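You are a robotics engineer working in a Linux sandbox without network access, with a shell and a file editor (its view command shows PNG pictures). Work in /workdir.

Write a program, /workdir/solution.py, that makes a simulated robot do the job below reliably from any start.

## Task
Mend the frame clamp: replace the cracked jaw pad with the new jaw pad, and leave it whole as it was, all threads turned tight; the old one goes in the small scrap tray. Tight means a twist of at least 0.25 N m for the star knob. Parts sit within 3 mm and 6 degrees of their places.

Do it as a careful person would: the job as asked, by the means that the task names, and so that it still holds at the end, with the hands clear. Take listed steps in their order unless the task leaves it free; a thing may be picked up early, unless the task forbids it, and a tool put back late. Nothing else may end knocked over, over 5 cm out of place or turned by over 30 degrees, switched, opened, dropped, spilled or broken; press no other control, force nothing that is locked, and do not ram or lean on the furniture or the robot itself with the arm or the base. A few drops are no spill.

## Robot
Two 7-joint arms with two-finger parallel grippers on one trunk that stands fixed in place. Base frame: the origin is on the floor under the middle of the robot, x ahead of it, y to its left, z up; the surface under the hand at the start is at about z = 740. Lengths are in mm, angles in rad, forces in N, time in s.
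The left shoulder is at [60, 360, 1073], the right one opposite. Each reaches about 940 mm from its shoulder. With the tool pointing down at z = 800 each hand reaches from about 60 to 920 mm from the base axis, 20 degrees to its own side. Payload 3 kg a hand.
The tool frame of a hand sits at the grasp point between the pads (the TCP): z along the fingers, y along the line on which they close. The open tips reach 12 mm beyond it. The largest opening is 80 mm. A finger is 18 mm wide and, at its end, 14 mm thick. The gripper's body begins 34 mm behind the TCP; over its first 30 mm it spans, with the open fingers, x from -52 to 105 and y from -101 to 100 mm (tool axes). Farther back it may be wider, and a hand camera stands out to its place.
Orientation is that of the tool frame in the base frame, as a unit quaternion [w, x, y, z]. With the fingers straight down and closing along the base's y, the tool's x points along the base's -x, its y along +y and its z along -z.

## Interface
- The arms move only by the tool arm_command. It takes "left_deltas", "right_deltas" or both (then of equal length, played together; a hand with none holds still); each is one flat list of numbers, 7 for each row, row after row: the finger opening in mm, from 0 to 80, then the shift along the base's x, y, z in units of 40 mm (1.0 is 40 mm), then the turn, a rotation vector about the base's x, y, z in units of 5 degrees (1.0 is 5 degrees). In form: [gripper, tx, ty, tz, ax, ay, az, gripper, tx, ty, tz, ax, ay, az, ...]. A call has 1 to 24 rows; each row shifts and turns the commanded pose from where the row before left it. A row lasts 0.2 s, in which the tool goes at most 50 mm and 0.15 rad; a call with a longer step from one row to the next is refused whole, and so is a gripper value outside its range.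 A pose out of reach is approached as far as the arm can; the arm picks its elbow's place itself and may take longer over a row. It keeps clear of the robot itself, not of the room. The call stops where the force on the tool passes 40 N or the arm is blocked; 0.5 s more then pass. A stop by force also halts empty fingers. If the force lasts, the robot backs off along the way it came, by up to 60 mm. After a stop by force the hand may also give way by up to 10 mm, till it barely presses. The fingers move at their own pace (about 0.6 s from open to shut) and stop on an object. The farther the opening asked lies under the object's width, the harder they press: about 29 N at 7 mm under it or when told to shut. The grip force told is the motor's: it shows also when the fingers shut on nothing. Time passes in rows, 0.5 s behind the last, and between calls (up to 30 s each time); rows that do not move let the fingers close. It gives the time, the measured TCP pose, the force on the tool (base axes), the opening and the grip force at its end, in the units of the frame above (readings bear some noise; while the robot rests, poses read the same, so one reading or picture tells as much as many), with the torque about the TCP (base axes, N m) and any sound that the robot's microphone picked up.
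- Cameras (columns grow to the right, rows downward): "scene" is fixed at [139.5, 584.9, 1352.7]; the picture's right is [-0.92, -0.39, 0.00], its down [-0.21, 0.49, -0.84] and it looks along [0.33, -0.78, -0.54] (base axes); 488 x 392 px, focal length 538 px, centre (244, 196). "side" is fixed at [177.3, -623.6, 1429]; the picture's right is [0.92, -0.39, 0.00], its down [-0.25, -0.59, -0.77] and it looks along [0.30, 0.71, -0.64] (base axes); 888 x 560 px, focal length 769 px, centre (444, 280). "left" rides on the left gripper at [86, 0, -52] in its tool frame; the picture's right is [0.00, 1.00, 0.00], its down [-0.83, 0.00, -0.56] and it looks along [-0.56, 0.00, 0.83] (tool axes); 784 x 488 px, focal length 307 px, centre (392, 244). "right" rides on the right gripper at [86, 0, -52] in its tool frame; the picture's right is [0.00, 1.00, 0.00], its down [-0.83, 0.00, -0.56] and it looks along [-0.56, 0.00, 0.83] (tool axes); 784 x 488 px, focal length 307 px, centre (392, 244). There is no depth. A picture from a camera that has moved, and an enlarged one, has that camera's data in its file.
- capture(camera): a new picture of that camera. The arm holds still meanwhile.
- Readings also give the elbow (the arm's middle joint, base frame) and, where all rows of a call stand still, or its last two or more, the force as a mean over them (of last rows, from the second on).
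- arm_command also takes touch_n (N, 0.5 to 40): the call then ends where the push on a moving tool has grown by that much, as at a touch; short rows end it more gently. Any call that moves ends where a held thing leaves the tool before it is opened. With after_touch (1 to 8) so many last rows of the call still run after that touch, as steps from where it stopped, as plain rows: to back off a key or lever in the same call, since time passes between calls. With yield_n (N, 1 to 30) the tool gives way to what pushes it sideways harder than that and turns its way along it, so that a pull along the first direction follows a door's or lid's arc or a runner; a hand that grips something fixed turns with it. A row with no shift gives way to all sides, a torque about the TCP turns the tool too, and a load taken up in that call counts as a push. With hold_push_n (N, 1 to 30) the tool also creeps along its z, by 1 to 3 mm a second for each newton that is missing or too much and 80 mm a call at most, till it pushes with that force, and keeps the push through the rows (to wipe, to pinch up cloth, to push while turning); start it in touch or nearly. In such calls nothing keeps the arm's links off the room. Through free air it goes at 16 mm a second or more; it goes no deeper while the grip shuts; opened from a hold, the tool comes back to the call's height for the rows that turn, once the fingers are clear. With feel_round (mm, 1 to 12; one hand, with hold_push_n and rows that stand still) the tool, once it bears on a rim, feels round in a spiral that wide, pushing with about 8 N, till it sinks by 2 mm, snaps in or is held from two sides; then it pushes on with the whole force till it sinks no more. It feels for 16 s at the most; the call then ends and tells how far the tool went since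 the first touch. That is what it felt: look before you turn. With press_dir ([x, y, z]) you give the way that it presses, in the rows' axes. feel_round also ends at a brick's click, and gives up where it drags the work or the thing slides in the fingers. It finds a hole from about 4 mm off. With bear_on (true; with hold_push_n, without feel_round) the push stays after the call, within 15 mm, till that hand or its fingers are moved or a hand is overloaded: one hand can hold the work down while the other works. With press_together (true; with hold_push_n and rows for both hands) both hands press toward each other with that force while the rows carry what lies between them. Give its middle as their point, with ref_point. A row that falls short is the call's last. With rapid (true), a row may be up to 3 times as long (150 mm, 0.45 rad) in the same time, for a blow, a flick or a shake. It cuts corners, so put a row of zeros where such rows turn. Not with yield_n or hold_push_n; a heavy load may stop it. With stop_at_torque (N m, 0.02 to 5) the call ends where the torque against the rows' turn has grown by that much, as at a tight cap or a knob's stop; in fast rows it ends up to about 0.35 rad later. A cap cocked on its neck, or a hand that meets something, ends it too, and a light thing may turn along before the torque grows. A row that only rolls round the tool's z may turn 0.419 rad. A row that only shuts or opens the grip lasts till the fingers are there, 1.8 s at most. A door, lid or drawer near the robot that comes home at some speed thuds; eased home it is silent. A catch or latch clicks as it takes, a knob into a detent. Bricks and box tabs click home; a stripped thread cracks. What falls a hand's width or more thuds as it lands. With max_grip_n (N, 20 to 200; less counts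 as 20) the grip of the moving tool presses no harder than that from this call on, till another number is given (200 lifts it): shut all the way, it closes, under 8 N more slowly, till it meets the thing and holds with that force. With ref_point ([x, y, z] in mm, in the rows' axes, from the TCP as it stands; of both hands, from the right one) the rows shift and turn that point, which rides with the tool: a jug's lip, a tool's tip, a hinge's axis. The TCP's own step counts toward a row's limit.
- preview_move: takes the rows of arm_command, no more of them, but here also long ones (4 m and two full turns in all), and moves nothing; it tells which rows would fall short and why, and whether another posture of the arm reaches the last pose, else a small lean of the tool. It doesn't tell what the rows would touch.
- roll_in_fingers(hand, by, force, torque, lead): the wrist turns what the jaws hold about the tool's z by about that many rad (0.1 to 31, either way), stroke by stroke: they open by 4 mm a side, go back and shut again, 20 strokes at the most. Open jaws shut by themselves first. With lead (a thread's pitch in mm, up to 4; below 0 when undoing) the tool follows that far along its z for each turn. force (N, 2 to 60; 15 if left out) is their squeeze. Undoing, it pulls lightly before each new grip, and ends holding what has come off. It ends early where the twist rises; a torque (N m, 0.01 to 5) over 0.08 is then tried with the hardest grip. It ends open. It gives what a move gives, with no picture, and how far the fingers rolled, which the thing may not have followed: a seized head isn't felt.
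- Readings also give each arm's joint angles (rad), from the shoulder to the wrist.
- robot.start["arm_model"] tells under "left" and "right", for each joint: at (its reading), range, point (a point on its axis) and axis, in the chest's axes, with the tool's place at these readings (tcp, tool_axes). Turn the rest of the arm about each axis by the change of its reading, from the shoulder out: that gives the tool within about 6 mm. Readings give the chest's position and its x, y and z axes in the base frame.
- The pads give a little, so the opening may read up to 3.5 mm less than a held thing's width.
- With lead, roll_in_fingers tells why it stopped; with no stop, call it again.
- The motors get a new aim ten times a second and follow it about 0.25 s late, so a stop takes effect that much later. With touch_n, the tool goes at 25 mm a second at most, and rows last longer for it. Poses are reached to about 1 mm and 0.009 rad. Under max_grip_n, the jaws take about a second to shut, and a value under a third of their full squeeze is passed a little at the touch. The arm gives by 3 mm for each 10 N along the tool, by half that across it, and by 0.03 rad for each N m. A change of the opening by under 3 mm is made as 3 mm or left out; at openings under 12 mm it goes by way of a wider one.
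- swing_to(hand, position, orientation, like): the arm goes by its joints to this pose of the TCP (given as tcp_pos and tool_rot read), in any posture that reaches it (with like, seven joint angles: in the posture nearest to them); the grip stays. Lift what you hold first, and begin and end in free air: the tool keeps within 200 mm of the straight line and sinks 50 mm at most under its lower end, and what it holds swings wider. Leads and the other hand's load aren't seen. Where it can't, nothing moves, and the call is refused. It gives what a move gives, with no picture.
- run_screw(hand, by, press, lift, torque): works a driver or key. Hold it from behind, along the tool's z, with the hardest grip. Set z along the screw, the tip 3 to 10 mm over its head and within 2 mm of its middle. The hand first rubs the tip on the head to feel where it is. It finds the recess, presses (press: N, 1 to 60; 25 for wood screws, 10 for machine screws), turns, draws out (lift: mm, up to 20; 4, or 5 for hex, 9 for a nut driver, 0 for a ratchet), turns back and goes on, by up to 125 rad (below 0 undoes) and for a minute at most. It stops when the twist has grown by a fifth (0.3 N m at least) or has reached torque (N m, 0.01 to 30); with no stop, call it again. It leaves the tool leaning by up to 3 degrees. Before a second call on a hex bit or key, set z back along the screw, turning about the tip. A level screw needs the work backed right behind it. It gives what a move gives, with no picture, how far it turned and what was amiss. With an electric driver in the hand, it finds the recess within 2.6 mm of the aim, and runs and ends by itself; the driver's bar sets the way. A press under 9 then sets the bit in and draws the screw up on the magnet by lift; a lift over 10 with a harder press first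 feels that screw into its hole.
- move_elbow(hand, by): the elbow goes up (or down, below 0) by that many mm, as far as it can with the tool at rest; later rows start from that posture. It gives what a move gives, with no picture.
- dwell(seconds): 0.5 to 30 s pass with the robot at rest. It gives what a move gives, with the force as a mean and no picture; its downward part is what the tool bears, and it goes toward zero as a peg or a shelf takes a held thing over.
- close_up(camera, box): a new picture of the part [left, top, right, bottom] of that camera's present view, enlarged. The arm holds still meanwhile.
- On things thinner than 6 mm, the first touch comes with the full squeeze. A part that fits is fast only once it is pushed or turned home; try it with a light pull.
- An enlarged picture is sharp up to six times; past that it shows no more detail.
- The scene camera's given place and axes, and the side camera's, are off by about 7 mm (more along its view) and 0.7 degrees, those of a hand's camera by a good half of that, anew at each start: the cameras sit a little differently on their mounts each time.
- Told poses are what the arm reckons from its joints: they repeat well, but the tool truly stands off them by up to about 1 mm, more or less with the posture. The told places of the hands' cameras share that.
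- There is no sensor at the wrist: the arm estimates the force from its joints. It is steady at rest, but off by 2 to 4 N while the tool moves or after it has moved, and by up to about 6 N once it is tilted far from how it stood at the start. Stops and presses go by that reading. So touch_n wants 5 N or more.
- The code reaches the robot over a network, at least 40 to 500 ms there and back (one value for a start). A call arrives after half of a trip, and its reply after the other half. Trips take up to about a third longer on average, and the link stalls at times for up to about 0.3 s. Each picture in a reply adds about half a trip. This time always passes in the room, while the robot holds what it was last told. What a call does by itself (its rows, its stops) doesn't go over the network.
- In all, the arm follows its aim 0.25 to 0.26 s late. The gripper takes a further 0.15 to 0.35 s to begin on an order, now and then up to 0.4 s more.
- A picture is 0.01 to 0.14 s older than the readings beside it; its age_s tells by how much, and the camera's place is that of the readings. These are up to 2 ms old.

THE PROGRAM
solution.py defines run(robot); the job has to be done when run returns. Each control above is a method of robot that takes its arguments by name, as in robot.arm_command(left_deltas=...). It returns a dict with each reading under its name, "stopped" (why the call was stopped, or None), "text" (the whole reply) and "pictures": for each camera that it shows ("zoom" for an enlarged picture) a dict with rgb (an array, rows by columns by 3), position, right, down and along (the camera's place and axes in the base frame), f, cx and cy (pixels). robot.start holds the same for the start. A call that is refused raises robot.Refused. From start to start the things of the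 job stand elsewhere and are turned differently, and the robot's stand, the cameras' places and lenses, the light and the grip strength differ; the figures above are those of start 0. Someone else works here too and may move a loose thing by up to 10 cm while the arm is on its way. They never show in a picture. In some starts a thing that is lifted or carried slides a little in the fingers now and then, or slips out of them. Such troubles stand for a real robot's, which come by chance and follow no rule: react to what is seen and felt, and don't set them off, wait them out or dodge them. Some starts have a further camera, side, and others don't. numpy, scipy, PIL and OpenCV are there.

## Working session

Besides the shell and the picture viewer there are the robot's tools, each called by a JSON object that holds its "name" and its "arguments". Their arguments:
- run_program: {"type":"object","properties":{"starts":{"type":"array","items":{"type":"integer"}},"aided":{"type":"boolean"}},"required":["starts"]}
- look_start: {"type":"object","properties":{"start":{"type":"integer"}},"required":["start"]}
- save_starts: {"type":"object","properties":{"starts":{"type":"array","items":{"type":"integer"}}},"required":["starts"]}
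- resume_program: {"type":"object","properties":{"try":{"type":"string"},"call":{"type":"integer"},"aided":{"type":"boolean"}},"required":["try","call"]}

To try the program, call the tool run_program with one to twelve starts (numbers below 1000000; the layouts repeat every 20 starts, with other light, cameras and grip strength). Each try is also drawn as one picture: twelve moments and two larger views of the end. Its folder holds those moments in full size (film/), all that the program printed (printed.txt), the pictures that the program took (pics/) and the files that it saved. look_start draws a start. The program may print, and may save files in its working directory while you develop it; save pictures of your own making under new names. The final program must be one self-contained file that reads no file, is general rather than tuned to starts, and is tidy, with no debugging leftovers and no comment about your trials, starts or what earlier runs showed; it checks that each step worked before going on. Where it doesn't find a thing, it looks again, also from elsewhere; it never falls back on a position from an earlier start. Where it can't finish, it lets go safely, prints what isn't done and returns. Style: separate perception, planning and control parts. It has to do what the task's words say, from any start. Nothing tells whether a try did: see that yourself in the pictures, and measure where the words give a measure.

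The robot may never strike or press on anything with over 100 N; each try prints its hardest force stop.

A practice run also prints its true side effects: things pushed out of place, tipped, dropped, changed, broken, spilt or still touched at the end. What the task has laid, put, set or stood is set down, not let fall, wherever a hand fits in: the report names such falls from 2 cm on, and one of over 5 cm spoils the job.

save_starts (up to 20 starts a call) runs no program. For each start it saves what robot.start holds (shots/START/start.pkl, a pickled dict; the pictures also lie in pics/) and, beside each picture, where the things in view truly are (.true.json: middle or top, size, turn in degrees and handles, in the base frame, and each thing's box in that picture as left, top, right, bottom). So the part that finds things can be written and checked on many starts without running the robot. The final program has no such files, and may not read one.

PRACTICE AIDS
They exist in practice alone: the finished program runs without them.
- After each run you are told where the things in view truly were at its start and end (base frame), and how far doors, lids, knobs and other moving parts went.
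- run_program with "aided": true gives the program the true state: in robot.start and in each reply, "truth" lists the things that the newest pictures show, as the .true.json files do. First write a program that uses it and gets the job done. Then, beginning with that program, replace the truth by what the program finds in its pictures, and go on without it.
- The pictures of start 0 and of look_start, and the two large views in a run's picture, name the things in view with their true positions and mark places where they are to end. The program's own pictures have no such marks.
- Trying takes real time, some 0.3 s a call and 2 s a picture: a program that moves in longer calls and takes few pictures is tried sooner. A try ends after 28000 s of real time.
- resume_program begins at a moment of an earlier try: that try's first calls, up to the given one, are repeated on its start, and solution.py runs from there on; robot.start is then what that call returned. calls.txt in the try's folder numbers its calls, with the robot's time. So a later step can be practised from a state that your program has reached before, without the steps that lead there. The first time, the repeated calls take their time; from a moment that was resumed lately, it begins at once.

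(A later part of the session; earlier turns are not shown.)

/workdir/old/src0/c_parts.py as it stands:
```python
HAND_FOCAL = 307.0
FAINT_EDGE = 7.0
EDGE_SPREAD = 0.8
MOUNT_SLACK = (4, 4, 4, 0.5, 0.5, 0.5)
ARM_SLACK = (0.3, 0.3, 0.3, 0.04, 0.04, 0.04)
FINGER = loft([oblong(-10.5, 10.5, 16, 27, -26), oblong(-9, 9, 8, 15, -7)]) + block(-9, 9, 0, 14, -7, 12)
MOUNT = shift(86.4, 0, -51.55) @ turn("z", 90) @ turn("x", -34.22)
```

View /workdir/runs/042_start47/film.png

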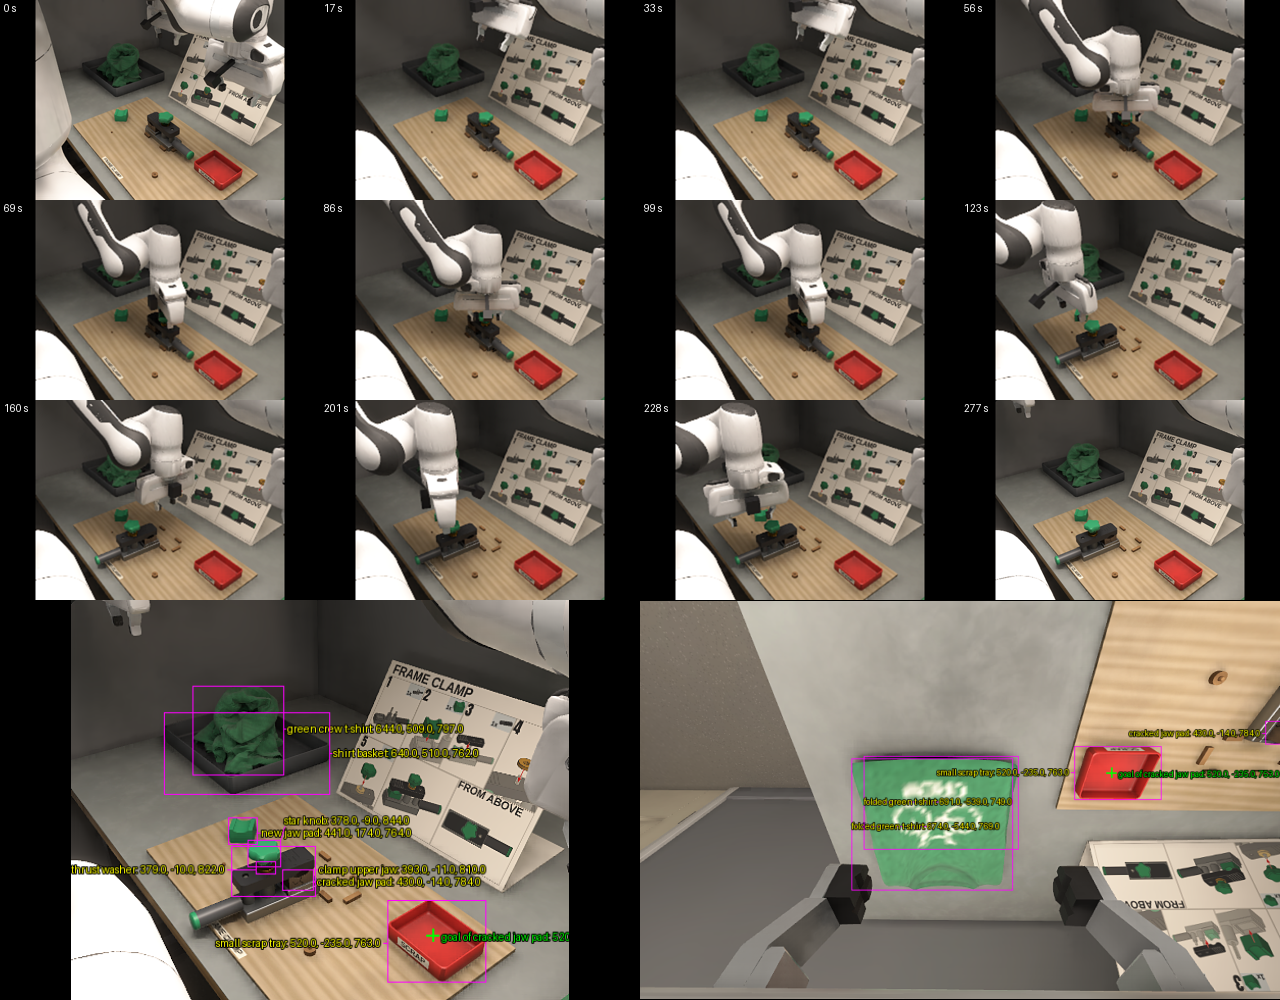

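```bash
cd /workdir && cat devhook.py && cat chaos.py && cat sm.sh && cat src/c_parts.py
```

```text
# ======== development only
import pickle as _pk, time as _t, traceback as _tb
np.set_printoptions(suppress=True,precision=2,linewidth=200)
_S=dict(n=0,truth={},time=0,job=None,views={})
def _log(*a): print(f"[{_S['time']:.0f}]",*a,flush=True)
class _Spy:
    def __init__(s,r): s.r=r; s.start=r.start; s.Refused=r.Refused; s.calls=0; s.note(r.start)
    def note(s,rep):
        for t in rep.get('truth') or []:
            o=_S['truth'].get(t['name']); j=_S['job']; h=j.held.name if j and j.held else '~'
            if o and 'centre' in t and 'centre' in o and h not in t['name'] and 'shirt' not in t['name']:
                d=np.linalg.norm(np.subtract(t['centre'],o['centre']))
                if (d>7 or abs(t.get('tilt',0)-o.get('tilt',0))>4) and t['name']!=_S.get('lastheld'): _log(f"EVENT {t['name']} {o['centre']} t{o.get('tilt')} -> {t['centre']} t{t.get('tilt')} yaw {t['yaw']}")
            if h in t['name']: _S['lastheld']=t['name']
            elif t['name']==_S.get('lastheld'):
                _S['lastheld']=None
                if _S.get('lost'): _S['lost']=0; _log(f"EVENT landed {t['name']} {t['centre']} t{t.get('tilt')} yaw {t['yaw']}")
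            _S['truth'][t['name']]=t
        _S['time']=rep.get('time_s',_S['time'])
    def __getattr__(s,k):
        f=getattr(s.r,k)
        def g(**kw):
            s.calls+=1; _S['calls']=s.calls
            rep=f(**kw); s.note(rep)
            if k=='arm_command':
                h='left' if 'left_deltas' in kw else 'right'
                ex=' | '.join(l for l in rep['text'].split('\n') if l and not l.startswith(('left_','right_','chest','time_s','truth','stopped','left joints','right joints')))[:200]
                o={a:b for a,b in kw.items() if 'deltas' not in a}
                j=rep[h+'_joint angles']; lv=int(abs(j[2])/0.55)
                if lv>=2 and lv!=_S.get('lv'+h): _log(f"EVENT posture c{s.calls} {h} {np.round(j,1)} elbow {np.round(rep[h+'_elbow'])} p {rep[h+'_tcp_pos']}")
                _S['lv'+h]=lv
                if rep['stopped'] or 'stop_at_torque' in o or 'sound' in ex:
                    _log(f"   c{s.calls} {o} p={rep[h+'_tcp_pos']} w={rep[h+'_grip_width']} F={rep[h+'_force']} T={rep[h+'_torque']} stop={str(rep['stopped']).replace('stopped in ','').replace(' hand): the','')[:48]} {ex}")
            return rep
        return g
def _true(p):
    for n,t in _S['truth'].items():
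        if p.name in n: return t
def _cmp(p,tool=None):
    if p.pose is None: return 'None'
    P=p.pose if not p.in_hand else tool@p.pose
    m=apply(P,p.shape.middle); t=_true(p); s=f"{m} yaw {heading(P):.1f} lean {lean(P):.1f}"
    if t: s+=f" | true-est {np.array(t['centre'])-m} yaw {t['yaw']} tilt {t.get('tilt')}"
    return s
def _wrap(cls,name,after=None,before=None):
    f=getattr(cls,name)
    def g(s,*a,**k):
        if before: before(s,*a,**k)
        t=_t.process_time(); r=f(s,*a,**k); _S['dt']=_t.process_time()-t
        if after: after(s,r,*a,**k)
        return r
    setattr(cls,name,g)
_fit=fit
def fit(views,slacks,*a,**k):
    r=_fit(views,slacks,*a,**k); _S['sup']=[round(float(x),2) for x in r.values()]; return r
def _pic(view,bodies,tag):
    im=view.rgb[:,:,::-1].copy()
    bodies=[b for b in bodies if b.pose is not None]
    for b in bodies:
        for u,v in view.pixels(visible_edges(view,b,bodies)[0]): cv2.circle(im,(int(u*16),int(v*16)),12,(255,0,255),-1,cv2.LINE_AA,4)
    cv2.putText(im,f"{view.n} {tag}",(3,20),0,0.7,(0,255,255),2); cv2.imwrite(f"o{view.n:03d}.jpg",im,[1,85])
def _looked(h,v,*a,**k):
    _S['n']+=1; v.n=_S['n']; sc=_S['job'].scene
    _pk.dump(dict(pic=dict(rgb=v.rgb,f=v.f,cx=v.centre[0]+.5,cy=v.centre[1]+.5,position=v.told[:3,3],right=v.told[:3,0],down=v.told[:3,1],along=v.told[:3,2]),opening=v.opening,corr=v.camera.correction,wood=v.camera.wood,
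      level=sc.level,base=sc.base.pose,board=np.packbits(sc.board),parts={p.name:(p.pose,p.in_hand) for p in sc.parts+[sc.tray]},bare=np.packbits(sc.bare),truth=dict(_S['truth'])),open(f"v{v.n:03d}.pkl",'wb'))
_wrap(Hand,'look',_looked)
def _conf(s,r,view,p,*a):
    _log(f"  v{view.n} confirm {p.name} {r} sup {_S['sup']} like {s.likeness(view,p) if r else -1:.2f} {_cmp(p)}"); _pic(view,s.bodies(),p.name)
_wrap(Scene,'confirm',_conf)
def _rec(s,r,view,p,place):
    _log(f"  v{view.n} recognise {p.name} at {place} {r} {_cmp(p)} cpu {_S['dt']:.1f}"); _pic(view,s.bodies(),'rec '+p.name)
_wrap(Scene,'recognise',_rec)
def _exa(s,r,views,p,place):
    _log(f"EVENT v{views[0].n}-{views[-1].n} examine {p.name} at {place} {r} {_cmp(p)} cpu {_S['dt']:.1f}")
    for v in views: _pic(v,s.bodies(),'exa '+p.name)
_wrap(Scene,'examine',_exa)
_wrap(Scene,'refit_clamp',lambda s,r,view:_log(f"  v{view.n} base {r:.2f} {s.base.pose[:3,3]} {heading(s.base.pose):.2f}"))
_wrap(Scene,'measure_clamp',lambda s,r,*a:_log(f"  clamp {r} {_S['sup']} {s.base.pose[:3,3]} {heading(s.base.pose):.2f}"))
def _held(r,view,p,pinch):
    if r is None: _log(f"  v{view.n} held {p.name} FAILED {_S['sup']}"); _pic(view,[p],'held?'); return
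    b=Part(p.name,p.design,p.colour); b.pose=r; b.in_hand=True
    if np.linalg.norm(b.middle-p.middle)>3 or twist_between(r,p.pose)>4: _log(f"EVENT slide {p.name} {b.middle-p.middle} {np.degrees(rotation_vector(r@inverse(p.pose)))}")
    _log(f"  v{view.n} held {p.name} sup {_S['sup']} w {view.opening} change {b.middle-p.middle} rot {np.degrees(rotation_vector(r@inverse(p.pose)))} {_cmp(b,view.tool)}"); _pic(view,[b],'held')
_fh=fit_held
def fit_held(view,p,pinch,others,may_have_slid):
    r=_fh(view,p,pinch,others,may_have_slid); _held(r,view,p,pinch); return r
for _n in 'take put search unscrew tighten insert recover start_thread finish turn_over set_down_anyhow review draw_out make_room'.split():
    _wrap(Job,_n,before=lambda s,*a,_n=_n:_log(f"== {_n}",*[getattr(x,'name',x) for x in a],f"(after call {_S.get('calls',0)})"))
_wrap(Job,'choose_grip',lambda s,r,*a:_log("EVENT no grip" if r[0] is None else f"  grip {r[0].side} {r[1].tool[:3,3]} yaw {r[0].reach.yaw(r[1].tool):.0f} tilt {180-lean(r[1].tool):.0f} open {r[1].opening:.0f} cost {r[1].cost:.1f} cpu {_S['dt']:.1f}"))
_wrap(Hand,'lower',lambda s,r,tool,*a,**k:_log(f"  lower to {tool[:3,3]} yaw {s.reach.yaw(tool):.0f} tilt {180-lean(tool):.1f} short {r:.2f} off {(s.pose-tool)[:2,3]} F {s.force}"))
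_wrap(Job,'knob_is_free',lambda s,r:_log(f"  free {r} z {s.hand.pose[2,3]:.1f} F {s.hand.force}"))
_wrap(Job,'cheapest',lambda s,r,*a:isinstance(r[1],Drag) and _log(f"EVENT drag {r[0].side} {r[1].tool[:3,3]} tilt {180-lean(r[1].tool):.0f} way {r[1].way}"))
_wrap(Job,'turn_knob',lambda s,r,deg,*a,**k:_S.setdefault('tq',[]).append(round(float(s.hand.torque[2]),2)) if abs(deg)<4 else _S.__setitem__('tq',[]))
_wrap(Job,'nip_up',lambda s,r:_log(f"  nip {r} w {s.hand.opening} rise {s.scene.knob_rise():.2f} {_S.get('tq')}"))
_wrap(Job,'choose_put',lambda s,r,p,k:_log(f"  put plan {k}->{r[0]}"+(f" {r[1].tool[:3,3]} tilt {180-lean(r[1].tool):.0f} part tilt {p.tilt_at(r[1].tool@p.pose):.0f}" if r[1] else '')+f" cpu {_S['dt']:.1f}"))
def _lost(s): _S['lost']=1; _log(f"EVENT lost {s.held.name} at {s.hand.pose[:3,3]} w {s.hand.opening}")
_wrap(Job,'forget_load',before=_lost)
_wrap(Hand,'swing_elbow_back',lambda s,r:_log('EVENT swing',np.round(s.joints,1)))
_wrap(Job,'make_room',lambda s,r,p:_log('EVENT room',[x.name for x in s.scene.to_move]))
_run=run
_init=Job.__init__
def _i(s,r): _S['job']=s; _init(s,r)
Job.__init__=_i
def run(robot):
    import sys,io
    out=sys.stdout
    with open('log.txt','w') as f:
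        sys.stdout=f
        try: _run(_Spy(robot))
        except Exception: _tb.print_exc(file=f)
        finally: sys.stdout=out
    print(''.join(l for l in open('log.txt') if not l.startswith('['))[-900:])


# ======== chaos (development only)
_C=dict(plan=None,count={})
_travel=Job.travel
def _chaos_travel(s,tool):
    hand=s.hand
    if _C['plan'] is None:
        r=np.random.default_rng(int(sum(hand.robot.start['left_tcp_pos'])*10+sum(hand.robot.start['right_tcp_pos'])*7)+SEED)
        _C['r']=r; names=['star knob','thrust washer','upper jaw','cracked jaw pad','new jaw pad']
        _C['plan']=[(n,int(r.integers(0,2)) if 'pad' not in n else 0) for n in r.choice(names,2,replace=False,p=[.27,.15,.25,.1,.23])]
        _log('EVENT chaos plan',_C['plan'])
    if s.held is not None and _C.get('last') is not s.taken_as:
        _C['last']=s.taken_as; n=s.held.name; k=_C['count'][n]=_C['count'].get(n,-1)+1
        if (n,k) in _C['plan']:
            r=_C['r']; u=r.uniform(0,1); start=hand.aim
            poses=hand.reach.between(start,tool,5); mid=poses[min(int(u*len(poses)),len(poses)-1)]
            tilt=r.uniform(25,60)*(r.random()<0.6)
            mid=at_height(mid,max(start[2,3],tool[2,3]))
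            if tilt: mid=shift(z=35)@mid@turn('y',tilt*r.choice([-1,1]))
            if not np.isfinite(hand.reach.strain(mid,70)): mid=at_height(poses[min(int(u*len(poses)),len(poses)-1)],max(start[2,3],tool[2,3]))
            ld=s.held.points; mid=Relief(s.scene).raised(mid,np.concatenate([hand_underside(hand.opening+16,hand.opening),ld]))
            _travel(s,mid); order=hand.order
            _log(f'EVENT chaos drop {n} at {hand.pose[:3,3]} tilt {180-lean(hand.pose):.0f}')
            hand.set_fingers(hand.opening+16); hand.follow([hand.aim]*2); hand.set_fingers(order)
            raise Mishap('chaos')
    _travel(s,tool)
Job.travel=_chaos_travel
SEED=0
python3 summ.py $1 215 | grep -v "chaos plan\|Trying again: chaos\|EVENT lost\|Not done\|The clamp is\|no grip" | sed 's/EVENT //; s/true-est/d/; s/examine \(.*\) at \[[^]]*\]/exa \1/; s/ cpu.*//; s/  */ /g' | uniq | cut -c1-${2:-150}
# The hand, in its tool frame.

DOWN = turn("y", 180)
MOUNT = shift(86.4, 0, -51.55) @ turn("z", 90) @ turn("x", -34.22)
HAND_FOCAL, HAND_PICTURE = 307.0, np.array([784.0, 488.0])
TIP, PALM, FINGER_WIDTH = 12.4, -32.0, 18.0
FINGER = (loft([oblong(-10.5, 10.5, 16, 27, -26), oblong(-9, 9, 8, 15, -7)])
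          + block(-9, 9, 0, 14, -7, 12))


def finger_marks(opening):
    """The edges of the finger pads that the hand's camera sees best."""
    flank, back = (1, 0, 0), (0, 0, -1)
    lines = [(flank, (9.04, 9.23, -4.4), (9.04, 9.23, 7.6)),
             (flank, (9.04, 1.5, 9.61), (9.04, 8.2, 9.61)),
             (flank, (9.04, 2.0, -5.38), (9.04, 7.7, -5.38)),
             (back, (-8.47, 1.5, -5.38), (-8.47, 7.1, -5.38)),
             (back, (-7.5, 8.08, -5.38), (8.0, 8.08, -5.38))]
    return joined([marking([(x, side * (opening / 2 + y), z) for x, y, z in ends], normal)
                   for side in (1, -1) for normal, *ends in lines])


def hand_underside(opening, shut_to):
    """Points on the hand that may meet something, while the fingers go between two openings."""
    across, inner, outer = np.linspace(-9, 9, 7), shut_to / 2 + 2, opening / 2 + 14
    knuckle = [lattice(across * 1.2, [outer + y], [z]) for y, z in ((3, -9), (8, -17), (13, -25))]
    finger = np.concatenate([lattice(across, np.linspace(inner, outer, 9), [TIP]),
                             lattice([-9, 9], np.linspace(inner, outer, 5), [-6, 0, 6]), *knuckle])
    return np.concatenate([
        finger, finger * (1, -1, 1),
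        lattice(np.linspace(-32, 32, 11), np.linspace(-102, 102, 31), [PALM, -62]),
        lattice(np.linspace(38, 105, 11), np.linspace(-30, 30, 10), [PALM, -62]),
        lattice(np.linspace(-52, -38, 3), np.linspace(-70, 70, 21), [-41, -62]),
        *(ring(50, z) for z in (-80, -100, -120, -140))])


# The kit. A shape's origin is under its middle or its bolt hole; x runs from the stud to the pad.

PITCH = 1.25
STUD_TOP = 86.0
THREAD_LENGTH = 7.5
TRAY_FLOOR = 4.0
BOARD_THICKNESS, PEG_HEIGHT = 9.0, 16.0
FLIPPED = turn("x", 180)
FACES = [np.eye(4), FLIPPED] + [turn(axis, angle) for axis in "xy" for angle in (90, -90)]

Pinch = namedtuple("Pinch", "middle axis width rise spare makeshift", defaults=[False])
Pinch.__doc__ = """A way to grip: the fingers close along `axis` on `middle`.

The grasp point lies `rise` behind the middle, and may lie `spare` farther back.
A makeshift grip will do for moving the part, but not for fitting it.
"""
Design = namedtuple("Design", "shape period seat lead_in pinches stances", defaults=[None] * 4)
Design.__doc__ = """What is known of a part.

It looks the same after a turn of `period` about its z axis. `seat` is its pose
on the lower jaw, which guides it over the last `lead_in` mm. `stances` are turns
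in which it can be let go on the board so that it ends upright, or nearer to it.
"""


def leaning(angles):
    return [turn(axis, side * angle) for angle in angles for axis in "xy" for side in (1, -1)]


def lower_jaw_shape():
    outer, inner = (24.0, 78.0, -24.7, 24.7), (27.6, 74.4, -20.9, 20.9)
    return joined([
        block(-48.9, 77.6, -25, 25, 0, 20, 2.5).without_edges(lambda x, y, z: z < 9),
        loft([oblong(*outer, 20), oblong(*outer, 29.55), oblong(*inner, 29.55),
              oblong(*inner, 20), oblong(*outer, 20)], 0.8, caps=False),
        turned([(12.5, 20), (12.5, 52)], count=24),
        turned([(4, 52), (4, STUD_TOP - 3), (3.14, STUD_TOP)], count=16),
        turned([(9.54, 20), (9.54, 52)], -33.9, count=24),
        turned([(4.46, 52), (4.46, 65), (3.14, 68)], -33.9, count=16),
        turned([(12.93, -125), (12.93, -50)], count=24).placed(shift(z=23.85) @ turn("y", 90))])


def tray_design():
    rings = [oblong(-55 + inset, 55 - inset, -44.3 + inset, 44.3 - inset, z, 10 - inset)
             for inset, z in ((2, 0), (0, 28), (2.2, 28), (3.3, TRAY_FLOOR))]
    return Design(loft(rings, 1.7), 180)


def pad_design():
    groove = [(13.65 * u, 27.3 - 3.05 * (1 - u * u)) for u in np.linspace(1, -1, 9)]
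    profile = [(-21.95, 0), (21.95, 0), (21.95, 30), (13.65, 30),
               *groove, (-13.65, 30), (-21.95, 30)]
    shape = loft([[(x, z, y) for x, z in profile] for y in (-19.95, 19.95)], 0.8)
    pinches = [Pinch((0, 0, 15), (0, 1, 0), 39.9, 10, 4),
               Pinch((0, 0, 15), (1, 0, 0), 43.9, 10, 8),
               Pinch((0, 0, 15), (0, 0, 1), 29.0, 10, 8, True)]
    return Design(shape.placed(turn("x", 90)), 180, shift(51, 0, 20), 9.6, pinches,
                  leaning((15, 28, 38)))


def upper_jaw_design():
    arch = [(51 + 14.1 * u, 5.9 * (1 - u * u)) for u in np.linspace(-1, 1, 11)]
    body = block(-50, 77.85, -21.95, 21.95, 0, 18, corner=8.1)
    shape = joined(
        [body.without_edges(lambda x, y, z: (z < 1) & (abs(x - 51) < 14.5))]
        + [marking(ring(radius, z, x, 20), (0, 0, z - 9), True)
           for x, radius in ((0, 4.67), (-34, 5.16)) for z in (0, 18)]
        + [marking([(x, y, z) for x, z in arch], (0, y, 0)) for y in (21.95, -21.95)]
        + [marking([(x, -21.95, 0), (x, 21.95, 0)], -UP) for x in (36.9, 65.1)])
    pinches = [Pinch((x, 0, 9), (0, 1, 0), 43.9, 5, 5, x != 14) for x in (14, 40, -12)]
    pinches.append(Pinch((14, 0, 9), (0, 0, 1), 18, 8, 8, True))
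    stances = leaning((12, 25)) + [turn("x", angle) for angle in (45, -45, 60, -60)]
    return Design(shape, 360, shift(z=52), STUD_TOP - 52, pinches, stances)


def washer_design():
    shape = turned([(14.9, 0), (14.9, 6), (5.24, 6), (5.24, 0), (14.9, 0)], caps=False, radius=0.5)
    pinches = [Pinch((0, 0, 3), spin[:3, 0], 29.8, 10.5, 1.5) for spin in spins(15, 180)]
    pinches.append(Pinch((0, 0, 3), (0, 0, 1), 6, 6, 6, True))
    stances = [turn("y", angle) @ spin
               for angle in (15, 35, 60, 120, 145, 165) for spin in spins(45)]
    return Design(shape, 15, shift(z=70), STUD_TOP - 70, pinches, stances)


def knob_design():
    angle = np.linspace(0, 2 * np.pi, 60, endpoint=False)
    star = (22.5 + 2.5 * np.cos(5 * angle)) * np.array([np.cos(angle), np.sin(angle)])
    rings = [np.column_stack([scale * star.T, np.full(60, z)])
             for scale, z in ((0.5, 11.9), (0.92, 12), (1, 15), (1, 24.9), (0.88, 28))]
    shape = loft(rings, sharp_from=45) + turned([(10.9, 0), (10.9, 11.9)])
    pinches = [Pinch(apply(spin, (2, 0, 20)), spin[:3, 0], 45.9, -2, 10) for spin in spins(72)]
    pinches += [Pinch(apply(spin, (7, 0, 20)), spin[:3, 1], 48.3, 0, 8, True) for spin in spins(72)]
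    pinches += [Pinch((0, 0, 6), spin[:3, 0], 21.8, 8, 2, True) for spin in spins(30, 180)]
    stances = [turn("y", -angle) @ spin for angle in (12, 47) for spin in spins(72)]
    return Design(shape, 72, shift(z=76), STUD_TOP - 76, pinches, stances)


LOWER_JAW, CRADLE, TRAY = lower_jaw_shape(), block(-56, 85, -33, 33, 0, 9), tray_design()
PAD, UPPER_JAW, WASHER, KNOB = pad_design(), upper_jaw_design(), washer_design(), knob_design()
ROUND_KNOB = turned([(22.5, 12), (22.5, 27)], count=20)
WHOLE_CLAMP = LOWER_JAW + UPPER_JAW.shape.placed(UPPER_JAW.seat) + ROUND_KNOB.placed(KNOB.seat)
```

```bash
cd /workdir && cat src/e_scene.py
```

```text
# Each colour as a test on a pixel's tints less those of the board's wood.
COLOURS = {
    "green": lambda light, warm, yellow: warm < -0.42,
    "red": lambda light, warm, yellow: (warm > 0.3) & (yellow < 0.05),
    "brass": lambda light, warm, yellow: (
        (yellow > 0.3) & (warm > -0.18) | (light > 0.15) & (warm < -0.06) & (warm > -0.2)),
    "brown": lambda light, warm, yellow: (
        (light < -0.15) & (yellow > -0.12) & (yellow < 0.22) & (abs(warm - 0.1) < 0.2)
        & ((warm - 0.6 * yellow > 0.035) | (light < -1.2))),
    "black": lambda light, warm, yellow: (
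        (light < -0.25) & (yellow < -0.1) & (abs(warm + 0.1) < 0.2)),
    "wood": lambda light, warm, yellow: (abs(warm + yellow) < 0.2) & (abs(warm - yellow) < 0.2),
}

FLAT_SLACK = (2, 2, 0.1, 0.05, 0.05, 3)
LOOSE_SLACK = (2, 2, 0.5, 2, 2, 3)
FREE_SLACK = (4, 4, 4, 10, 10, 10)
BASE_SLACK = (0.5, 0.5, 0.05, 0.02, 0.02, 0.5)
HELD_SLACK = (3, 0.5, 3, 1, 8, 1.5)
FAIR_SUPPORT, GOOD_SUPPORT, SURE_SUPPORT, FULL_SUPPORT = 0.42, 0.54, 0.68, 0.8
GOOD_LIKENESS = 0.25

CELL = 2.0
GRID_CORNER, GRID_SIZE = np.array([150.0, -700.0]), (450, 700)


def cells(points):
    """The column and row of points on the grid that covers the bench."""
    index = np.round((np.asarray(points)[..., :2] - GRID_CORNER) / CELL).astype(np.int32)
    return np.clip(index, 0, np.array(GRID_SIZE) - 1)


def on_grid(grid, points):
    index = cells(points)
    return grid[index[..., 1], index[..., 0]]


def grid_points(z):
    x, y = np.meshgrid(*(GRID_CORNER[i] + CELL * np.arange(GRID_SIZE[i]) for i in (0, 1)))
    return np.stack([x, y, np.full(x.shape, z)], 2)


def grown(mask, radius):
    disc = cv2.getStructuringElement(cv2.MORPH_ELLIPSE, (2 * int(abs(radius)) + 1,) * 2)
    return (cv2.dilate if radius > 0 else cv2.erode)(mask.astype(np.uint8), disc).astype(bool)


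def distances(mask):
    """How far each cell of the grid is from the edge of a region."""
    return CELL * cv2.distanceTransform(mask.astype(np.uint8), cv2.DIST_L2, 5)


def colour_mask(view, colour):
    return COLOURS[colour](*np.moveaxis(view.tints - view.camera.wood, 2, 0))


def blob_map(view, mask, shape, place):
    """How much a mask looks like a blob of this shape's size, at each pixel."""
    spread = np.prod(shape.size) ** (1 / 3) * view.scale_at(place) / 3
    inner, outer = (cv2.GaussianBlur(mask.astype(np.float32), (0, 0), k * spread) for k in (1, 3))
    return inner - outer


def blobs(view, mask, shape, z):
    """The blobs of a mask that are about a shape's size, as (strength, place at height z)."""
    strength = blob_map(view, mask, shape, view.on_level(view.centre, z))
    peaks = (strength > 0.12) & (strength == cv2.dilate(strength, np.ones((15, 15), np.uint8)))
    return [(strength[v, u], view.on_level((u, v), z)) for v, u in np.argwhere(peaks)]


def lying(shape, orientation, place):
    """The pose in which a shape has its middle over a place and its foot at that height."""
    pose = shift(*-apply(orientation, shape.middle)) @ orientation
    return shift(*place) @ shift(z=-apply(pose, shape.points)[:, 2].min()) @ pose


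def centred(pose, pinch):
    """Where a part at this pose in the tool frame ends when the fingers shut on it."""
    middle, axis = apply(pose, pinch.middle), pose[:3, :3] @ pinch.axis
    squared = alignment(axis, np.array([0, np.sign(axis[1]), 0]))
    return shift(y=-middle[1]) @ about(middle, squared) @ pose


def sight_error(view, part, seen):
    """How far a fit of a held part is off along the line of sight, judged by its known height."""
    middle = apply(seen, part.shape.middle)
    ray = middle - view.pose(True)[:3, 3]
    up = view.tool[2, :3]
    return ray * np.clip(dot(middle - part.middle, up) / min(dot(ray, up), -20.0), -0.03, 0.03)


def settled(part, z):
    """A part's pose made level, if it is nearly so, with its origin at height z."""
    up = part.pose[:3, 2] * np.sign(part.pose[2, 2])
    if angle_between(up, UP) > 4.5:
        return part.pose
    return at_height(about(part.middle, alignment(up, UP)) @ part.pose, z)


def fit_held(view, part, pinch, others, may_have_slid):
    """Fits a part between the fingers. Gives its pose in the tool frame, or None."""
    squeeze = min(1.0, view.opening / pinch.width) if part.design is PAD else 1.0
    scale = np.eye(4)
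    scale[:3, :3] += (squeeze - 1) * np.outer(pinch.axis, pinch.axis)
    held = Body(part.shape.placed(about(pinch.middle, scale)), part.pose, True)
    best, chosen = fit([view], {held: HELD_SLACK}, others)[held], held.pose
    if may_have_slid and best < SURE_SUPPORT:
        down = unit(-view.tool[2, :3] * (1, 0, 1))
        shifts = lattice(np.arange(-2, 23), steps(4, 1)) @ [down, np.cross(down, (0, 1, 0))]
        poses = [turn("y", angle) @ part.pose for angle in steps(24, 3)]
        for _, held.pose in sweep([view], held, poses, shifts, 1.2)[:3]:
            found = fit([view], {held: HELD_SLACK}, others)[held] - 0.08
            if found > best:
                best, chosen = found, held.pose
    return chosen if best > GOOD_SUPPORT else None


Finding = namedtuple("Finding", "evidence support pose")


def merit(finding):
    return finding.evidence, finding.support


class Part(Body):
    """A loose thing. Its pose is None while it isn't known where it is."""

    def __init__(self, name, design, colour):
        super().__init__(design.shape)
        self.name, self.design, self.colour = name, design, colour
        flipped = about(design.shape.middle, FLIPPED)
        self.right_ways = [np.eye(4), flipped] if design is WASHER else [np.eye(4)]
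        self.last_place = None
        self.fell = False

    def lose(self, last_place):
        self.pose, self.in_hand, self.last_place = None, False, last_place

    def tilt_at(self, pose):
        """How far it is from lying a right way up at a pose."""
        return min(lean(pose @ way) for way in self.right_ways)

    @property
    def tilt(self):
        return self.tilt_at(self.pose)


class Scene:
    """What is believed of the bench, and how pictures put that right."""

    def __init__(self):
        self.base = Body(LOWER_JAW)
        self.old_pad = Part("cracked jaw pad", PAD, "brown")
        self.new_pad = Part("new jaw pad", PAD, "green")
        self.jaw = Part("upper jaw", UPPER_JAW, "black")
        self.washer = Part("thrust washer", WASHER, "brass")
        self.knob = Part("star knob", KNOB, "green")
        self.tray = Part("scrap tray", TRAY, "red")
        self.parts = [self.old_pad, self.new_pad, self.jaw, self.washer, self.knob]
        self.to_move = []
        self.level = 745.0
        self.bare = np.zeros(GRID_SIZE[::-1], bool)
        self.board = self.bare.copy()

    def bodies(self, *without):
        return [body for body in (self.base, self.tray, *self.parts)
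                if body.pose is not None and body not in without]

    def seat(self, part):
        return self.base.pose @ part.design.seat

    # ---- the clamp and the board

    def assume_whole(self, pose):
        """Takes the clamp to stand there, put together with its old pad."""
        self.base.pose, self.level = pose, pose[2, 3]
        for part in (self.old_pad, self.jaw, self.washer, self.knob):
            part.pose = self.seat(part)

    def spot_clamp(self, view):
        """Looks for the clamp under each green blob of a wide view. Tells whether it is there."""
        clamp, best = Body(WHOLE_CLAMP), 0.3
        shifts = lattice(steps(12, 2), steps(12, 2), [0])
        found = blobs(view, colour_mask(view, "green"), KNOB.shape, self.level + 100)
        for _, place in sorted(found, key=lambda blob: -blob[0])[:5]:
            poses = [shift(*place[:2], self.level) @ spin for spin in spins(5)]
            score, pose = sweep([view], clamp, poses, shifts, 4.5)[0]
            if score > best:
                best, clamp.pose = score, pose
        if clamp.pose is not None:
            self.assume_whole(clamp.pose)
        return clamp.pose is not None

    def measure_clamp(self, views, gauges):
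        """Fits the clamp, the board's level and the camera's mount to views from all round."""
        clamp, mark = Body(WHOLE_CLAMP, self.base.pose), (0, 0, 70)
        shifts = lattice(steps(24, 1.5), steps(24, 1.5), [0])
        poses = [clamp.pose @ turn("z", angle) for angle in steps(4, 2)]
        found = [sweep([view], clamp, poses, shifts, 2)[0][1] for view in views]
        eyes = np.array([view.pose()[:3, 3] for view in views])
        point = meeting_point(eyes, unit(np.array([apply(pose, mark) for pose in found]) - eyes))
        clamp.pose = shift(*(point - apply(found[0], mark))) @ found[0]
        fit(views, {clamp: (3, 3, 3, 0.01, 0.01, 3)}, reaches=(3, 2, 1.5), gauges=gauges)
        self.assume_whole(clamp.pose)
        poses = [self.knob.pose @ spin for spin in spins(4, 72)]
        self.knob.pose = sweep(views, self.knob, poses, np.zeros((1, 3)), 1)[0][1]
        slacks = {body: (1, 1, 0.4, 0.01, 0.01, 2) for body in (self.base, self.jaw, self.knob)}
        supports = fit(views, slacks, self.bodies(), reaches=(1.5, 1.2, 0.9, 0.6), gauges=gauges)
        levels = [part.pose[2, 3] - part.design.seat[2, 3] for part in (self.jaw, self.knob)]
        self.level = float(np.mean([self.base.pose[2, 3], *levels]))
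        self.base.pose = at_height(self.base.pose, self.level)
        self.old_pad.pose, self.washer.pose = self.seat(self.old_pad), self.seat(self.washer)
        return min(supports.values()) > FAIR_SUPPORT

    def refit_clamp(self, view):
        """Follows the small play of the lower jaw in its cradle; what sits on it goes along."""
        before = self.base.pose
        riders = [part for part in self.parts if self.is_fitted(part)]
        found = fit([view], {self.base: BASE_SLACK}, self.bodies(), (1.8, 1.2, 0.8, 0.6))[self.base]
        if found < FAIR_SUPPORT:
            self.base.pose = before
        for part in riders:
            part.pose = self.base.pose @ inverse(before) @ part.pose
        return found

    def clamp_corners(self):
        return apply(self.base.pose, lattice([-49, 78], [-25, 25], [10, 60]))

    def learn_wood(self, view):
        """Takes the board's tints from beside the clamp in a wide view."""
        beside = lattice(steps(120, 5), [-90, -75, -60, 60, 75, 90], [0])
        pixels = view.project(apply(self.base.pose, beside))
        u, v = pixels[view.shows(pixels)].round().astype(int).T
        clear = ~view.silhouette(self.bodies() + view.fingers)[v, u]
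        if clear.sum() > 50:
            view.camera.wood = np.median(view.tints[v[clear], u[clear]], axis=0)

    def pegs(self):
        """The small spots within the board that are not plain wood."""
        spots = (grown(self.board, -4) & ~self.bare).astype(np.uint8)
        _, labels, stats, _ = cv2.connectedComponentsWithStats(spots)
        area = stats[:, cv2.CC_STAT_AREA] * CELL ** 2
        return ((area > 60) & (area < 700))[labels]

    def map_board(self, view):
        """Notes the board's outline from a wide view, and where it shows plain wood."""
        pixels = view.project(grid_points(self.level)).astype(np.float32)
        wood, plain = (cv2.remap(mask.astype(np.uint8), pixels, None, cv2.INTER_NEAREST) > 0
                       for mask in (colour_mask(view, "wood"), view.slopes[3] < 0.85))
        _, labels = cv2.connectedComponents(grown(wood, -3).astype(np.uint8))
        near = on_grid(labels, apply(self.base.pose, ring(110, 0)))
        if near.any():
            wood = grown(labels == np.bincount(near[near > 0]).argmax(), 3)
            box = cv2.boxPoints(cv2.minAreaRect(cv2.findNonZero(wood.astype(np.uint8))))
            board = cv2.fillConvexPoly(np.zeros(wood.shape, np.uint8), box.round().astype(int), 1)
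            self.bare, self.board = wood & plain, board > 0
        return bool(near.any())

    # ---- loose parts

    def unexplained(self, view, part):
        """Where a view shows the part's colour with nothing known to account for it."""
        alike = [other for other in self.parts
                 if other is not part and other.pose is not None and other.colour == part.colour]
        return colour_mask(view, part.colour) & ~grown(view.silhouette(alike + view.fingers), 2)

    def likely_places(self, view, part):
        """The places on and around the board where a wide view may show a part, likeliest first."""
        def promise(blob):
            strength, place = blob
            way = 0.0 if part.last_place is None else np.linalg.norm((place - part.last_place)[:2])
            return strength - way / 1000 - 0.2 * (not on_grid(self.board, place))

        near_board = grown(self.board, 90 / CELL)
        z = self.level + part.shape.size.min() / 2
        found = blobs(view, self.unexplained(view, part), part.shape, z)
        return [place for _, place in sorted(found, key=promise, reverse=True)
                if on_grid(near_board, place)]

    def likeness(self, view, part):
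        """How much of what the view should show of a part has its colour."""
        eye = view.pose()[:3, 3]
        nearer = [body for body in self.bodies(part) if body.in_hand or body in self.parts
                  and np.linalg.norm(body.middle - eye) < np.linalg.norm(part.middle - eye)]
        shown = view.silhouette([part]) & ~view.silhouette(nearer + view.fingers)
        return float(colour_mask(view, part.colour)[shown].sum() / max(shown.sum(), 30))

    def is_possible(self, part):
        """Whether a part's pose keeps out of the bench and the lower jaw."""
        x, y, z = apply(inverse(self.base.pose), part.points).T
        in_jaw = (abs(x - 14) < 58) & (abs(y) < 20) & (z < 15)
        return not np.any(in_jaw | (z < -BOARD_THICKNESS - 5))

    def best_fit(self, views, part, poses, slack, reaches=(2.5, 1.5, 0.9, 0.6)):
        """Fits a part from each pose, and gives the best finding.

        Its evidence is zero unless the pictures bear the part out.
        """
        others, results = self.bodies(part), []
        least = FAIR_SUPPORT if part is self.tray else GOOD_SUPPORT
        for part.pose in poses:
            found = fit(views, {part: slack}, others, reaches)[part]
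            shown = sum(visible_edges(view, part, others)[2].sum() for view in views)
            borne_out = found > FULL_SUPPORT or found > least and np.mean(
                [self.likeness(view, part) for view in views]) > GOOD_LIKENESS
            found *= self.is_possible(part)
            results.append(Finding(borne_out * max(found - 0.35, 0) * shown, found, part.pose))
        return max(results, key=merit)

    def recognise(self, view, part, place):
        """Tries the part standing upright on the board near a place. Tells whether it fits."""
        width = part.shape.size.max() / 3.5 + 2
        shifts = lattice(steps(width, 1.5), steps(width, 1.5), [0])
        poses = [lying(part.shape, spin, (*place[:2], self.level))
                 for spin in spins(6, part.design.period)]
        tries = [pose for _, pose in sweep([view], part, poses, shifts, 2, self.bodies())[:3]]
        finding = self.best_fit([view], part, tries, FLAT_SLACK)
        is_sure = finding.evidence and (part is self.tray or finding.support > SURE_SUPPORT)
        part.pose = finding.pose if is_sure else None
        return part.pose is not None

    def locate(self, views, part, place):
        """The point near a place at which all views show a blob of the part's colour."""
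        spots = lattice(place[0] + steps(40, 4), place[1] + steps(40, 4),
                        self.level + np.arange(-6, 115, 4))
        scores = 0.0
        for view in views:
            strength = blob_map(view, self.unexplained(view, part), part.shape, place)
            u, v = np.clip(view.project(spots).round().astype(int), 0, view.size - 1).T
            scores = scores + np.sqrt(np.maximum(strength[v, u], 0))
        return spots[np.argmax(scores)]

    def examine(self, views, part, place):
        """Finds how a part lies near a place: flat on some face, or else any way on anything."""
        def tried(poses, shifts, count):
            rough = sweep(views, part, poses, shifts, 4, self.bodies(part), masks)[:count]
            return self.best_fit(views, part, [pose for _, pose in rough], FREE_SLACK, reaches)

        middle, reaches = part.shape.middle, (5, 3.5, 2.5, 1.5, 0.9, 0.6)
        centre, near = self.locate(views, part, place), steps(part.shape.size.max() / 3.5 + 2, 3)
        masks = [grown(self.unexplained(view, part), 2 * view.scale_at(centre)) for view in views]
        first = tried([lying(part.shape, spin @ face, (*centre[:2], self.level))
                       for face in FACES for spin in spins(8)], lattice(near, near, [0]), 6)
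        if first.support < FULL_SUPPORT:
            poses = [shift(*centre) @ way @ shift(*-middle)
                     for way in all_turns(18, part.design.period)]
            first = max(first, tried(poses, lattice(*[steps(9, 3)] * 3), 24), key=merit)
        mirrored = [first.pose @ about(middle, way @ spin)
                    for way in (np.eye(4), FLIPPED) for spin in spins(90, 270)]
        slides = np.outer(steps(part.shape.size[0] / 2, 1.5), first.pose[:3, 0])
        slid = sweep(views, part, mirrored, slides, 1.5, self.bodies())
        finding = self.best_fit(views, part, [pose for _, pose in slid], FREE_SLACK, reaches[1:])
        part.pose = finding.pose if finding.evidence else None
        return part.pose is not None

    def confirm(self, view, part, slack=FLAT_SLACK):
        """Fits a part that should be about where it is believed to be. Tells whether it is."""
        believed, place = part.pose, part.middle
        finding = self.best_fit([view], part, [believed], slack)
        if finding.support < SURE_SUPPORT:
            poses = [about(place, turn("z", angle)) @ believed for angle in steps(10, 5)]
            shifts = lattice(steps(9, 1), steps(9, 1), [0])
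            moved = sweep([view], part, poses, shifts, 1.5, self.bodies())[0][1]
            again = self.best_fit([view], part, [believed, moved], LOOSE_SLACK)
            if again.support > finding.support + 0.08:
                finding = again
        part.pose = finding.pose
        if not finding.evidence:
            part.lose(place)
        return part.pose is not None

    # ---- what is where

    @staticmethod
    def lies_free(part):
        return part.pose is not None and not part.in_hand

    def knob_rise(self):
        return self.knob.pose[2, 3] - self.seat(self.knob)[2, 3]

    def is_fitted(self, part):
        """Whether a part is in its seat, or the knob on its stud."""
        if not self.lies_free(part):
            return False
        off = inverse(self.seat(part)) @ part.pose
        if part is self.knob:
            x, y, z = off[:3, 3]
            return np.hypot(x, y) < 9 and -6 < z < THREAD_LENGTH + 5 and part.tilt < 15
        x, y, z = apply(off, part.shape.middle) - part.shape.middle
        askew = 0.0 if part is self.washer else abs(wrap(heading(off), part.design.period))
        return np.hypot(x, y) < 2.5 and abs(z) < 2.2 and max(part.tilt, askew) < 4.5

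    def on_clamp(self, part):
        if not self.lies_free(part):
            return False
        x, y, z = apply(inverse(self.base.pose), part.points).T
        return bool(np.any((x > -50) & (x < 78) & (abs(y) < 23) & (z > 18)))

    def is_scrapped(self):
        if not (self.lies_free(self.old_pad) and self.lies_free(self.tray)):
            return False
        x, y, z = apply(inverse(self.tray.pose), self.old_pad.points).T
        return bool(np.all((abs(x) < 56) & (abs(y) < 46)) and z.min() < TRAY_FLOOR + 4)
```

```bash
cd /workdir && cp solution.py /tmp/final_prev.py && cat > solution.py <<'EOF'
import numpy as np
def run(robot):
    r=robot.start
    w=r['left_grip_width']
    def show(tag,r): print(tag,r['time_s'],r['left_tcp_pos'],r['left_force'],r['left_torque'],r['left_grip_width'],r['stopped'])
    show('start',r)
    g=35.9
    show('rest',robot.arm_command(left_deltas=[g,0,0,0,0,0,0]*3))
    show('pull',robot.arm_command(left_deltas=[g,0,0,1.75/40,0,0,0]*2))
    show('rest',robot.arm_command(left_deltas=[g,0,0,0,0,0,0]*3))
    show('back',robot.arm_command(left_deltas=[g,0,0,-1.75/40,0,0,0]*2))
    show('rest',robot.arm_command(left_deltas=[g,0,0,0,0,0,0]*3))
    for i in range(10):
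        show('up',robot.arm_command(left_deltas=[g,0,0,1.5/40,0,0,0]+[g,0,0,0,0,0,0]*3))
    for i in range(10):
        show('down',robot.arm_command(left_deltas=[g,0,0,-1.5/40,0,0,0]+[g,0,0,0,0,0,0]*3))
EOF
```

```text
(no output)
```

{"name": "resume_program", "arguments": {"try": "042_start47", "call": 60}}

```text
start 47: the program ran to its end; ended at 141 s after 25 calls; force stops 0; side effects: clamp knob is still touched; picture: runs/043_start47/film.png
truly, at the start (base frame, mm): new jaw pad middle [441.0, 174.0, 764.0], turned 139.0 degrees; clamp upper jaw middle [490.0, -17.0, 810.0], turned -90.0 degrees; thrust washer middle [490.0, -31.0, 822.0], turned -90.0 degrees; star knob middle [489.0, -31.0, 839.0], turned -90.0 degrees; cracked jaw pad middle [490.0, 20.0, 784.0], turned -90.0 degrees; clamp scrap top [520.0, -235.0, 753.0], turned -90.0 degrees; small scrap tray middle [520.0, -235.0, 763.0], turned -90.0 degrees; frame clamp leaflet middle [789.0, -5.0, 873.0], turned -88.0 degrees; clamp lower jaw middle [490.0, -53.0, 792.0], turned -90.0 degrees; frame clamp kit board middle [445.0, -30.0, 751.0], turned -90.0 degrees; green crew t-shirt middle [644.0, 509.0, 797.0], its own corners (two of the hem, then the upper outer ends) [[552.0, 545.0, 746.0], [591.0, 515.0, 745.0], [536.0, 420.0, 754.0], [555.0, 480.0, 745.0]], the middle of its top edge [682.0, 504.0, 841.0], 11% lying open; folded green t-shirt middle [674.0, -544.0, 769.0], turned -89.0 degrees; folded green t-shirt middle [691.0, -539.0, 749.0], turned -91.0 degrees; shirt basket middle [640.0, 510.0, 762.0], turned 90.0 degrees
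truly, at the end (base frame, mm): new jaw pad middle [441.0, 174.0, 764.0], turned 139.0 degrees; clamp upper jaw middle [491.0, -16.0, 810.0], turned -90.0 degrees; thrust washer middle [491.0, -31.0, 822.0], turned -90.0 degrees; star knob middle [490.0, -32.0, 844.0], turned -18.0 degrees; cracked jaw pad middle [490.0, 20.0, 784.0], turned -90.0 degrees; clamp scrap top [520.0, -235.0, 753.0], turned -90.0 degrees; clamp lower jaw middle [490.0, -52.0, 792.0], turned -90.0 degrees; frame clamp kit board middle [445.0, -30.0, 751.0], turned -90.0 degrees; small scrap tray middle [520.0, -235.0, 763.0], turned -90.0 degrees; frame clamp leaflet middle [789.0, -5.0, 873.0], turned -88.0 degrees; folded green t-shirt middle [674.0, -544.0, 769.0], turned -89.0 degrees; folded green t-shirt middle [691.0, -539.0, 749.0], turned -91.0 degrees
start 105.4 [492.1, -31.4, 848.7] [-2.1, 1.1, -0.6] [0.16, 0.18, 0.16] 45.9 None
rest 106.7 [492.2, -31.4, 848.8] [-2.1, 1.2, -0.9] [0.2, 0.19, 0.16] 45.9 None
pull 107.7 [492.9, -31.9, 852.4] [-1.0, 0.0, -6.6] [0.12, 0.1, 0.08] 45.9 None
rest 109.0 [492.6, -31.8, 851.6] [-0.7, -0.7, -7.0] [0.18, 0.07, 0.06] 45.9 None
back 110.1 [492.8, -31.8, 848.9] [-0.6, -0.6, -6.8] [0.12, 0.11, 0.19] 45.9 None
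rest 111.3 [492.8, -31.8, 848.9] [-0.5, -0.9, -6.7] [0.13, 0.1, 0.2] 45.8 None
up 112.8 [492.8, -31.7, 849.2] [0.0, -0.5, -8.2] [0.14, 0.12, 0.21] 45.8 None
up 114.3 [492.6, -31.5, 851.1] [-0.2, 1.0, -7.6] [-0.03, 0.14, 0.15] 45.8 None
up 115.7 [492.6, -31.4, 852.3] [0.2, -0.7, -7.5] [0.12, 0.18, 0.14] 45.8 None
up 117.2 [492.6, -31.3, 853.6] [-0.5, 0.0, -7.8] [0.08, 0.13, 0.11] 45.8 None
up 118.7 [492.8, -31.3, 855.5] [-0.7, 0.3, -8.2] [0.0, 0.09, 0.1] 45.8 None
up 120.1 [492.3, -31.9, 856.6] [-0.2, 0.8, -7.5] [-0.02, 0.14, 0.03] 45.8 None
up 121.6 [492.4, -32.0, 858.5] [-1.2, 0.9, -7.7] [0.03, 0.03, 0.03] 45.8 None
up 123.0 [492.5, -31.7, 859.7] [-0.6, 0.6, -7.3] [0.04, 0.09, 0.02] 45.8 None
up 124.5 [492.4, -31.9, 861.1] [-1.1, 1.2, -7.2] [-0.07, 0.04, 0.05] 45.8 None
up 126.0 [492.4, -31.6, 862.9] [-0.7, 2.4, -7.2] [-0.2, 0.05, 0.08] 45.8 None
down 127.4 [492.5, -31.5, 861.1] [-0.1, 1.6, -7.6] [-0.08, 0.09, 0.16] 45.8 None
down 128.9 [492.4, -31.6, 860.2] [-0.1, 1.3, -7.8] [-0.07, 0.11, 0.2] 45.8 None
down 130.4 [492.7, -31.5, 858.5] [-0.4, -0.5, -7.7] [0.07, 0.09, 0.25] 45.8 None
down 131.8 [492.8, -31.3, 856.8] [-1.4, -0.4, -7.2] [0.1, -0.03, 0.21] 45.8 None
down 133.3 [492.6, -31.2, 855.0] [-0.7, 0.7, -7.5] [-0.04, 0.07, 0.25] 45.8 None
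down 134.8 [492.7, -31.4, 853.7] [-0.5, 0.3, -7.0] [0.03, 0.06, 0.24] 45.8 None
down 136.2 [492.6, -31.3, 852.4] [-1.0, -0.9, -5.9] [0.09, 0.0, 0.23] 45.8 None
down 137.7 [492.8, -31.2, 850.6] [0.3, 0.9, -7.4] [-0.09, 0.11, 0.2] 45.8 None
down 139.1 [492.6, -31.4, 849.6] [-0.2, 0.5, -5.9] [-0.01, 0.02, 0.12] 45.8 None
down 140.6 [492.6, -31.1, 849.0] [0.1, 0.4, -2.3] [0.05, 0.09, 0.09] 45.8 None
```

```bash
cd /workdir && ls runs/*/log.txt | wc -l; grep -h "free False" runs/03[5-9]*/log.txt runs/04*/log.txt | sed 's/.*free/free/' | awk '{print}' | sort -t'[' -k2 | head -150 | cut -c1-60 | paste - - - ; echo; grep -h "free True" runs/03[5-9]*/log.txt runs/04*/log.txt | sed 's/.*free/free/' | head -90 | cut -c1-60 | paste - - -
```

```text
66
free False z 850.1 F [ 0.   1.  -4.6]	free False z 849.8 F [ 0.4  0.7 -3.4]	free False z 850.3 F [ 0.4  2.4 -3.2]
free False z 851.2 F [ 0.5  3.  -1. ]	free False z 849.4 F [ 2.1 -2.9 -1.1]	free False z 851.4 F [ 2.9  1.4 -4.8]
free False z 848.9 F [-0.4  1.3 -4. ]	free False z 851.5 F [-0.9  0.7 -1. ]	free False z 850.1 F [-1.   0.1 -0.9]
free False z 851.4 F [-1.2  2.7 -3.9]	free False z 850.2 F [-1.2 -0.8 -2.7]	free False z 851.4 F [-1.3  2.1 -0.4]
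free False z 851.5 F [-1.4  1.9 -3.6]	free False z 849.7 F [-1.6  0.4 -2.4]	free False z 849.4 F [-1.6  1.2  0.7]
free False z 850.0 F [-1.8  1.1 -1.7]	free False z 851.2 F [-2.3  0.4 -1.1]	free False z 850.3 F [-2.7  2.7 -3.5]
free False z 849.7 F [-2.8  2.6 -0.8]	free False z 849.8 F [-2.8 -2.2 -2.5]	free False z 849.1 F [-3.   1.1  0.4]
free False z 850.9 F [-3.2  1.8 -2.3]	free False z 848.7 F [-3.4 -0.2 -1.7]	free False z 848.9 F [-3.7 -0.2 -0.8]
free False z 850.4 F [-4.4  0.6 -2.5]	free False z 851.3 F [-4.6  1.1 -2.1]	free False z 851.1 F [-5.1 -0.6 -1.6]
free False z 849.6 F [0.1 0.8 2.4]	free False z 850.1 F [1.  1.3 2.8]	free False z 849.8 F [1.3 2.5 0.6]
free False z 849.8 F [5.9 0.3 1.7]		

free True z 855.8 F [2.2 0.7 0.2]	free True z 855.7 F [ 1.7  1.4 -3.1]	free True z 856.0 F [-0.8 -1.2 -2.6]
free True z 856.1 F [ 0.1  0.4 -1.4]	free True z 856.0 F [ 0.6 -1.2 -0.2]	free True z 856.6 F [ 0.6  0.8 -0.8]
free True z 856.6 F [ 0.4  1.  -1.5]	free True z 856.1 F [-0.7 -1.4  0. ]	grep: runs/03[5-9]*/log.txt: No such file or directory
grep: runs/03[5-9]*/log.txt: No such file or directory
```

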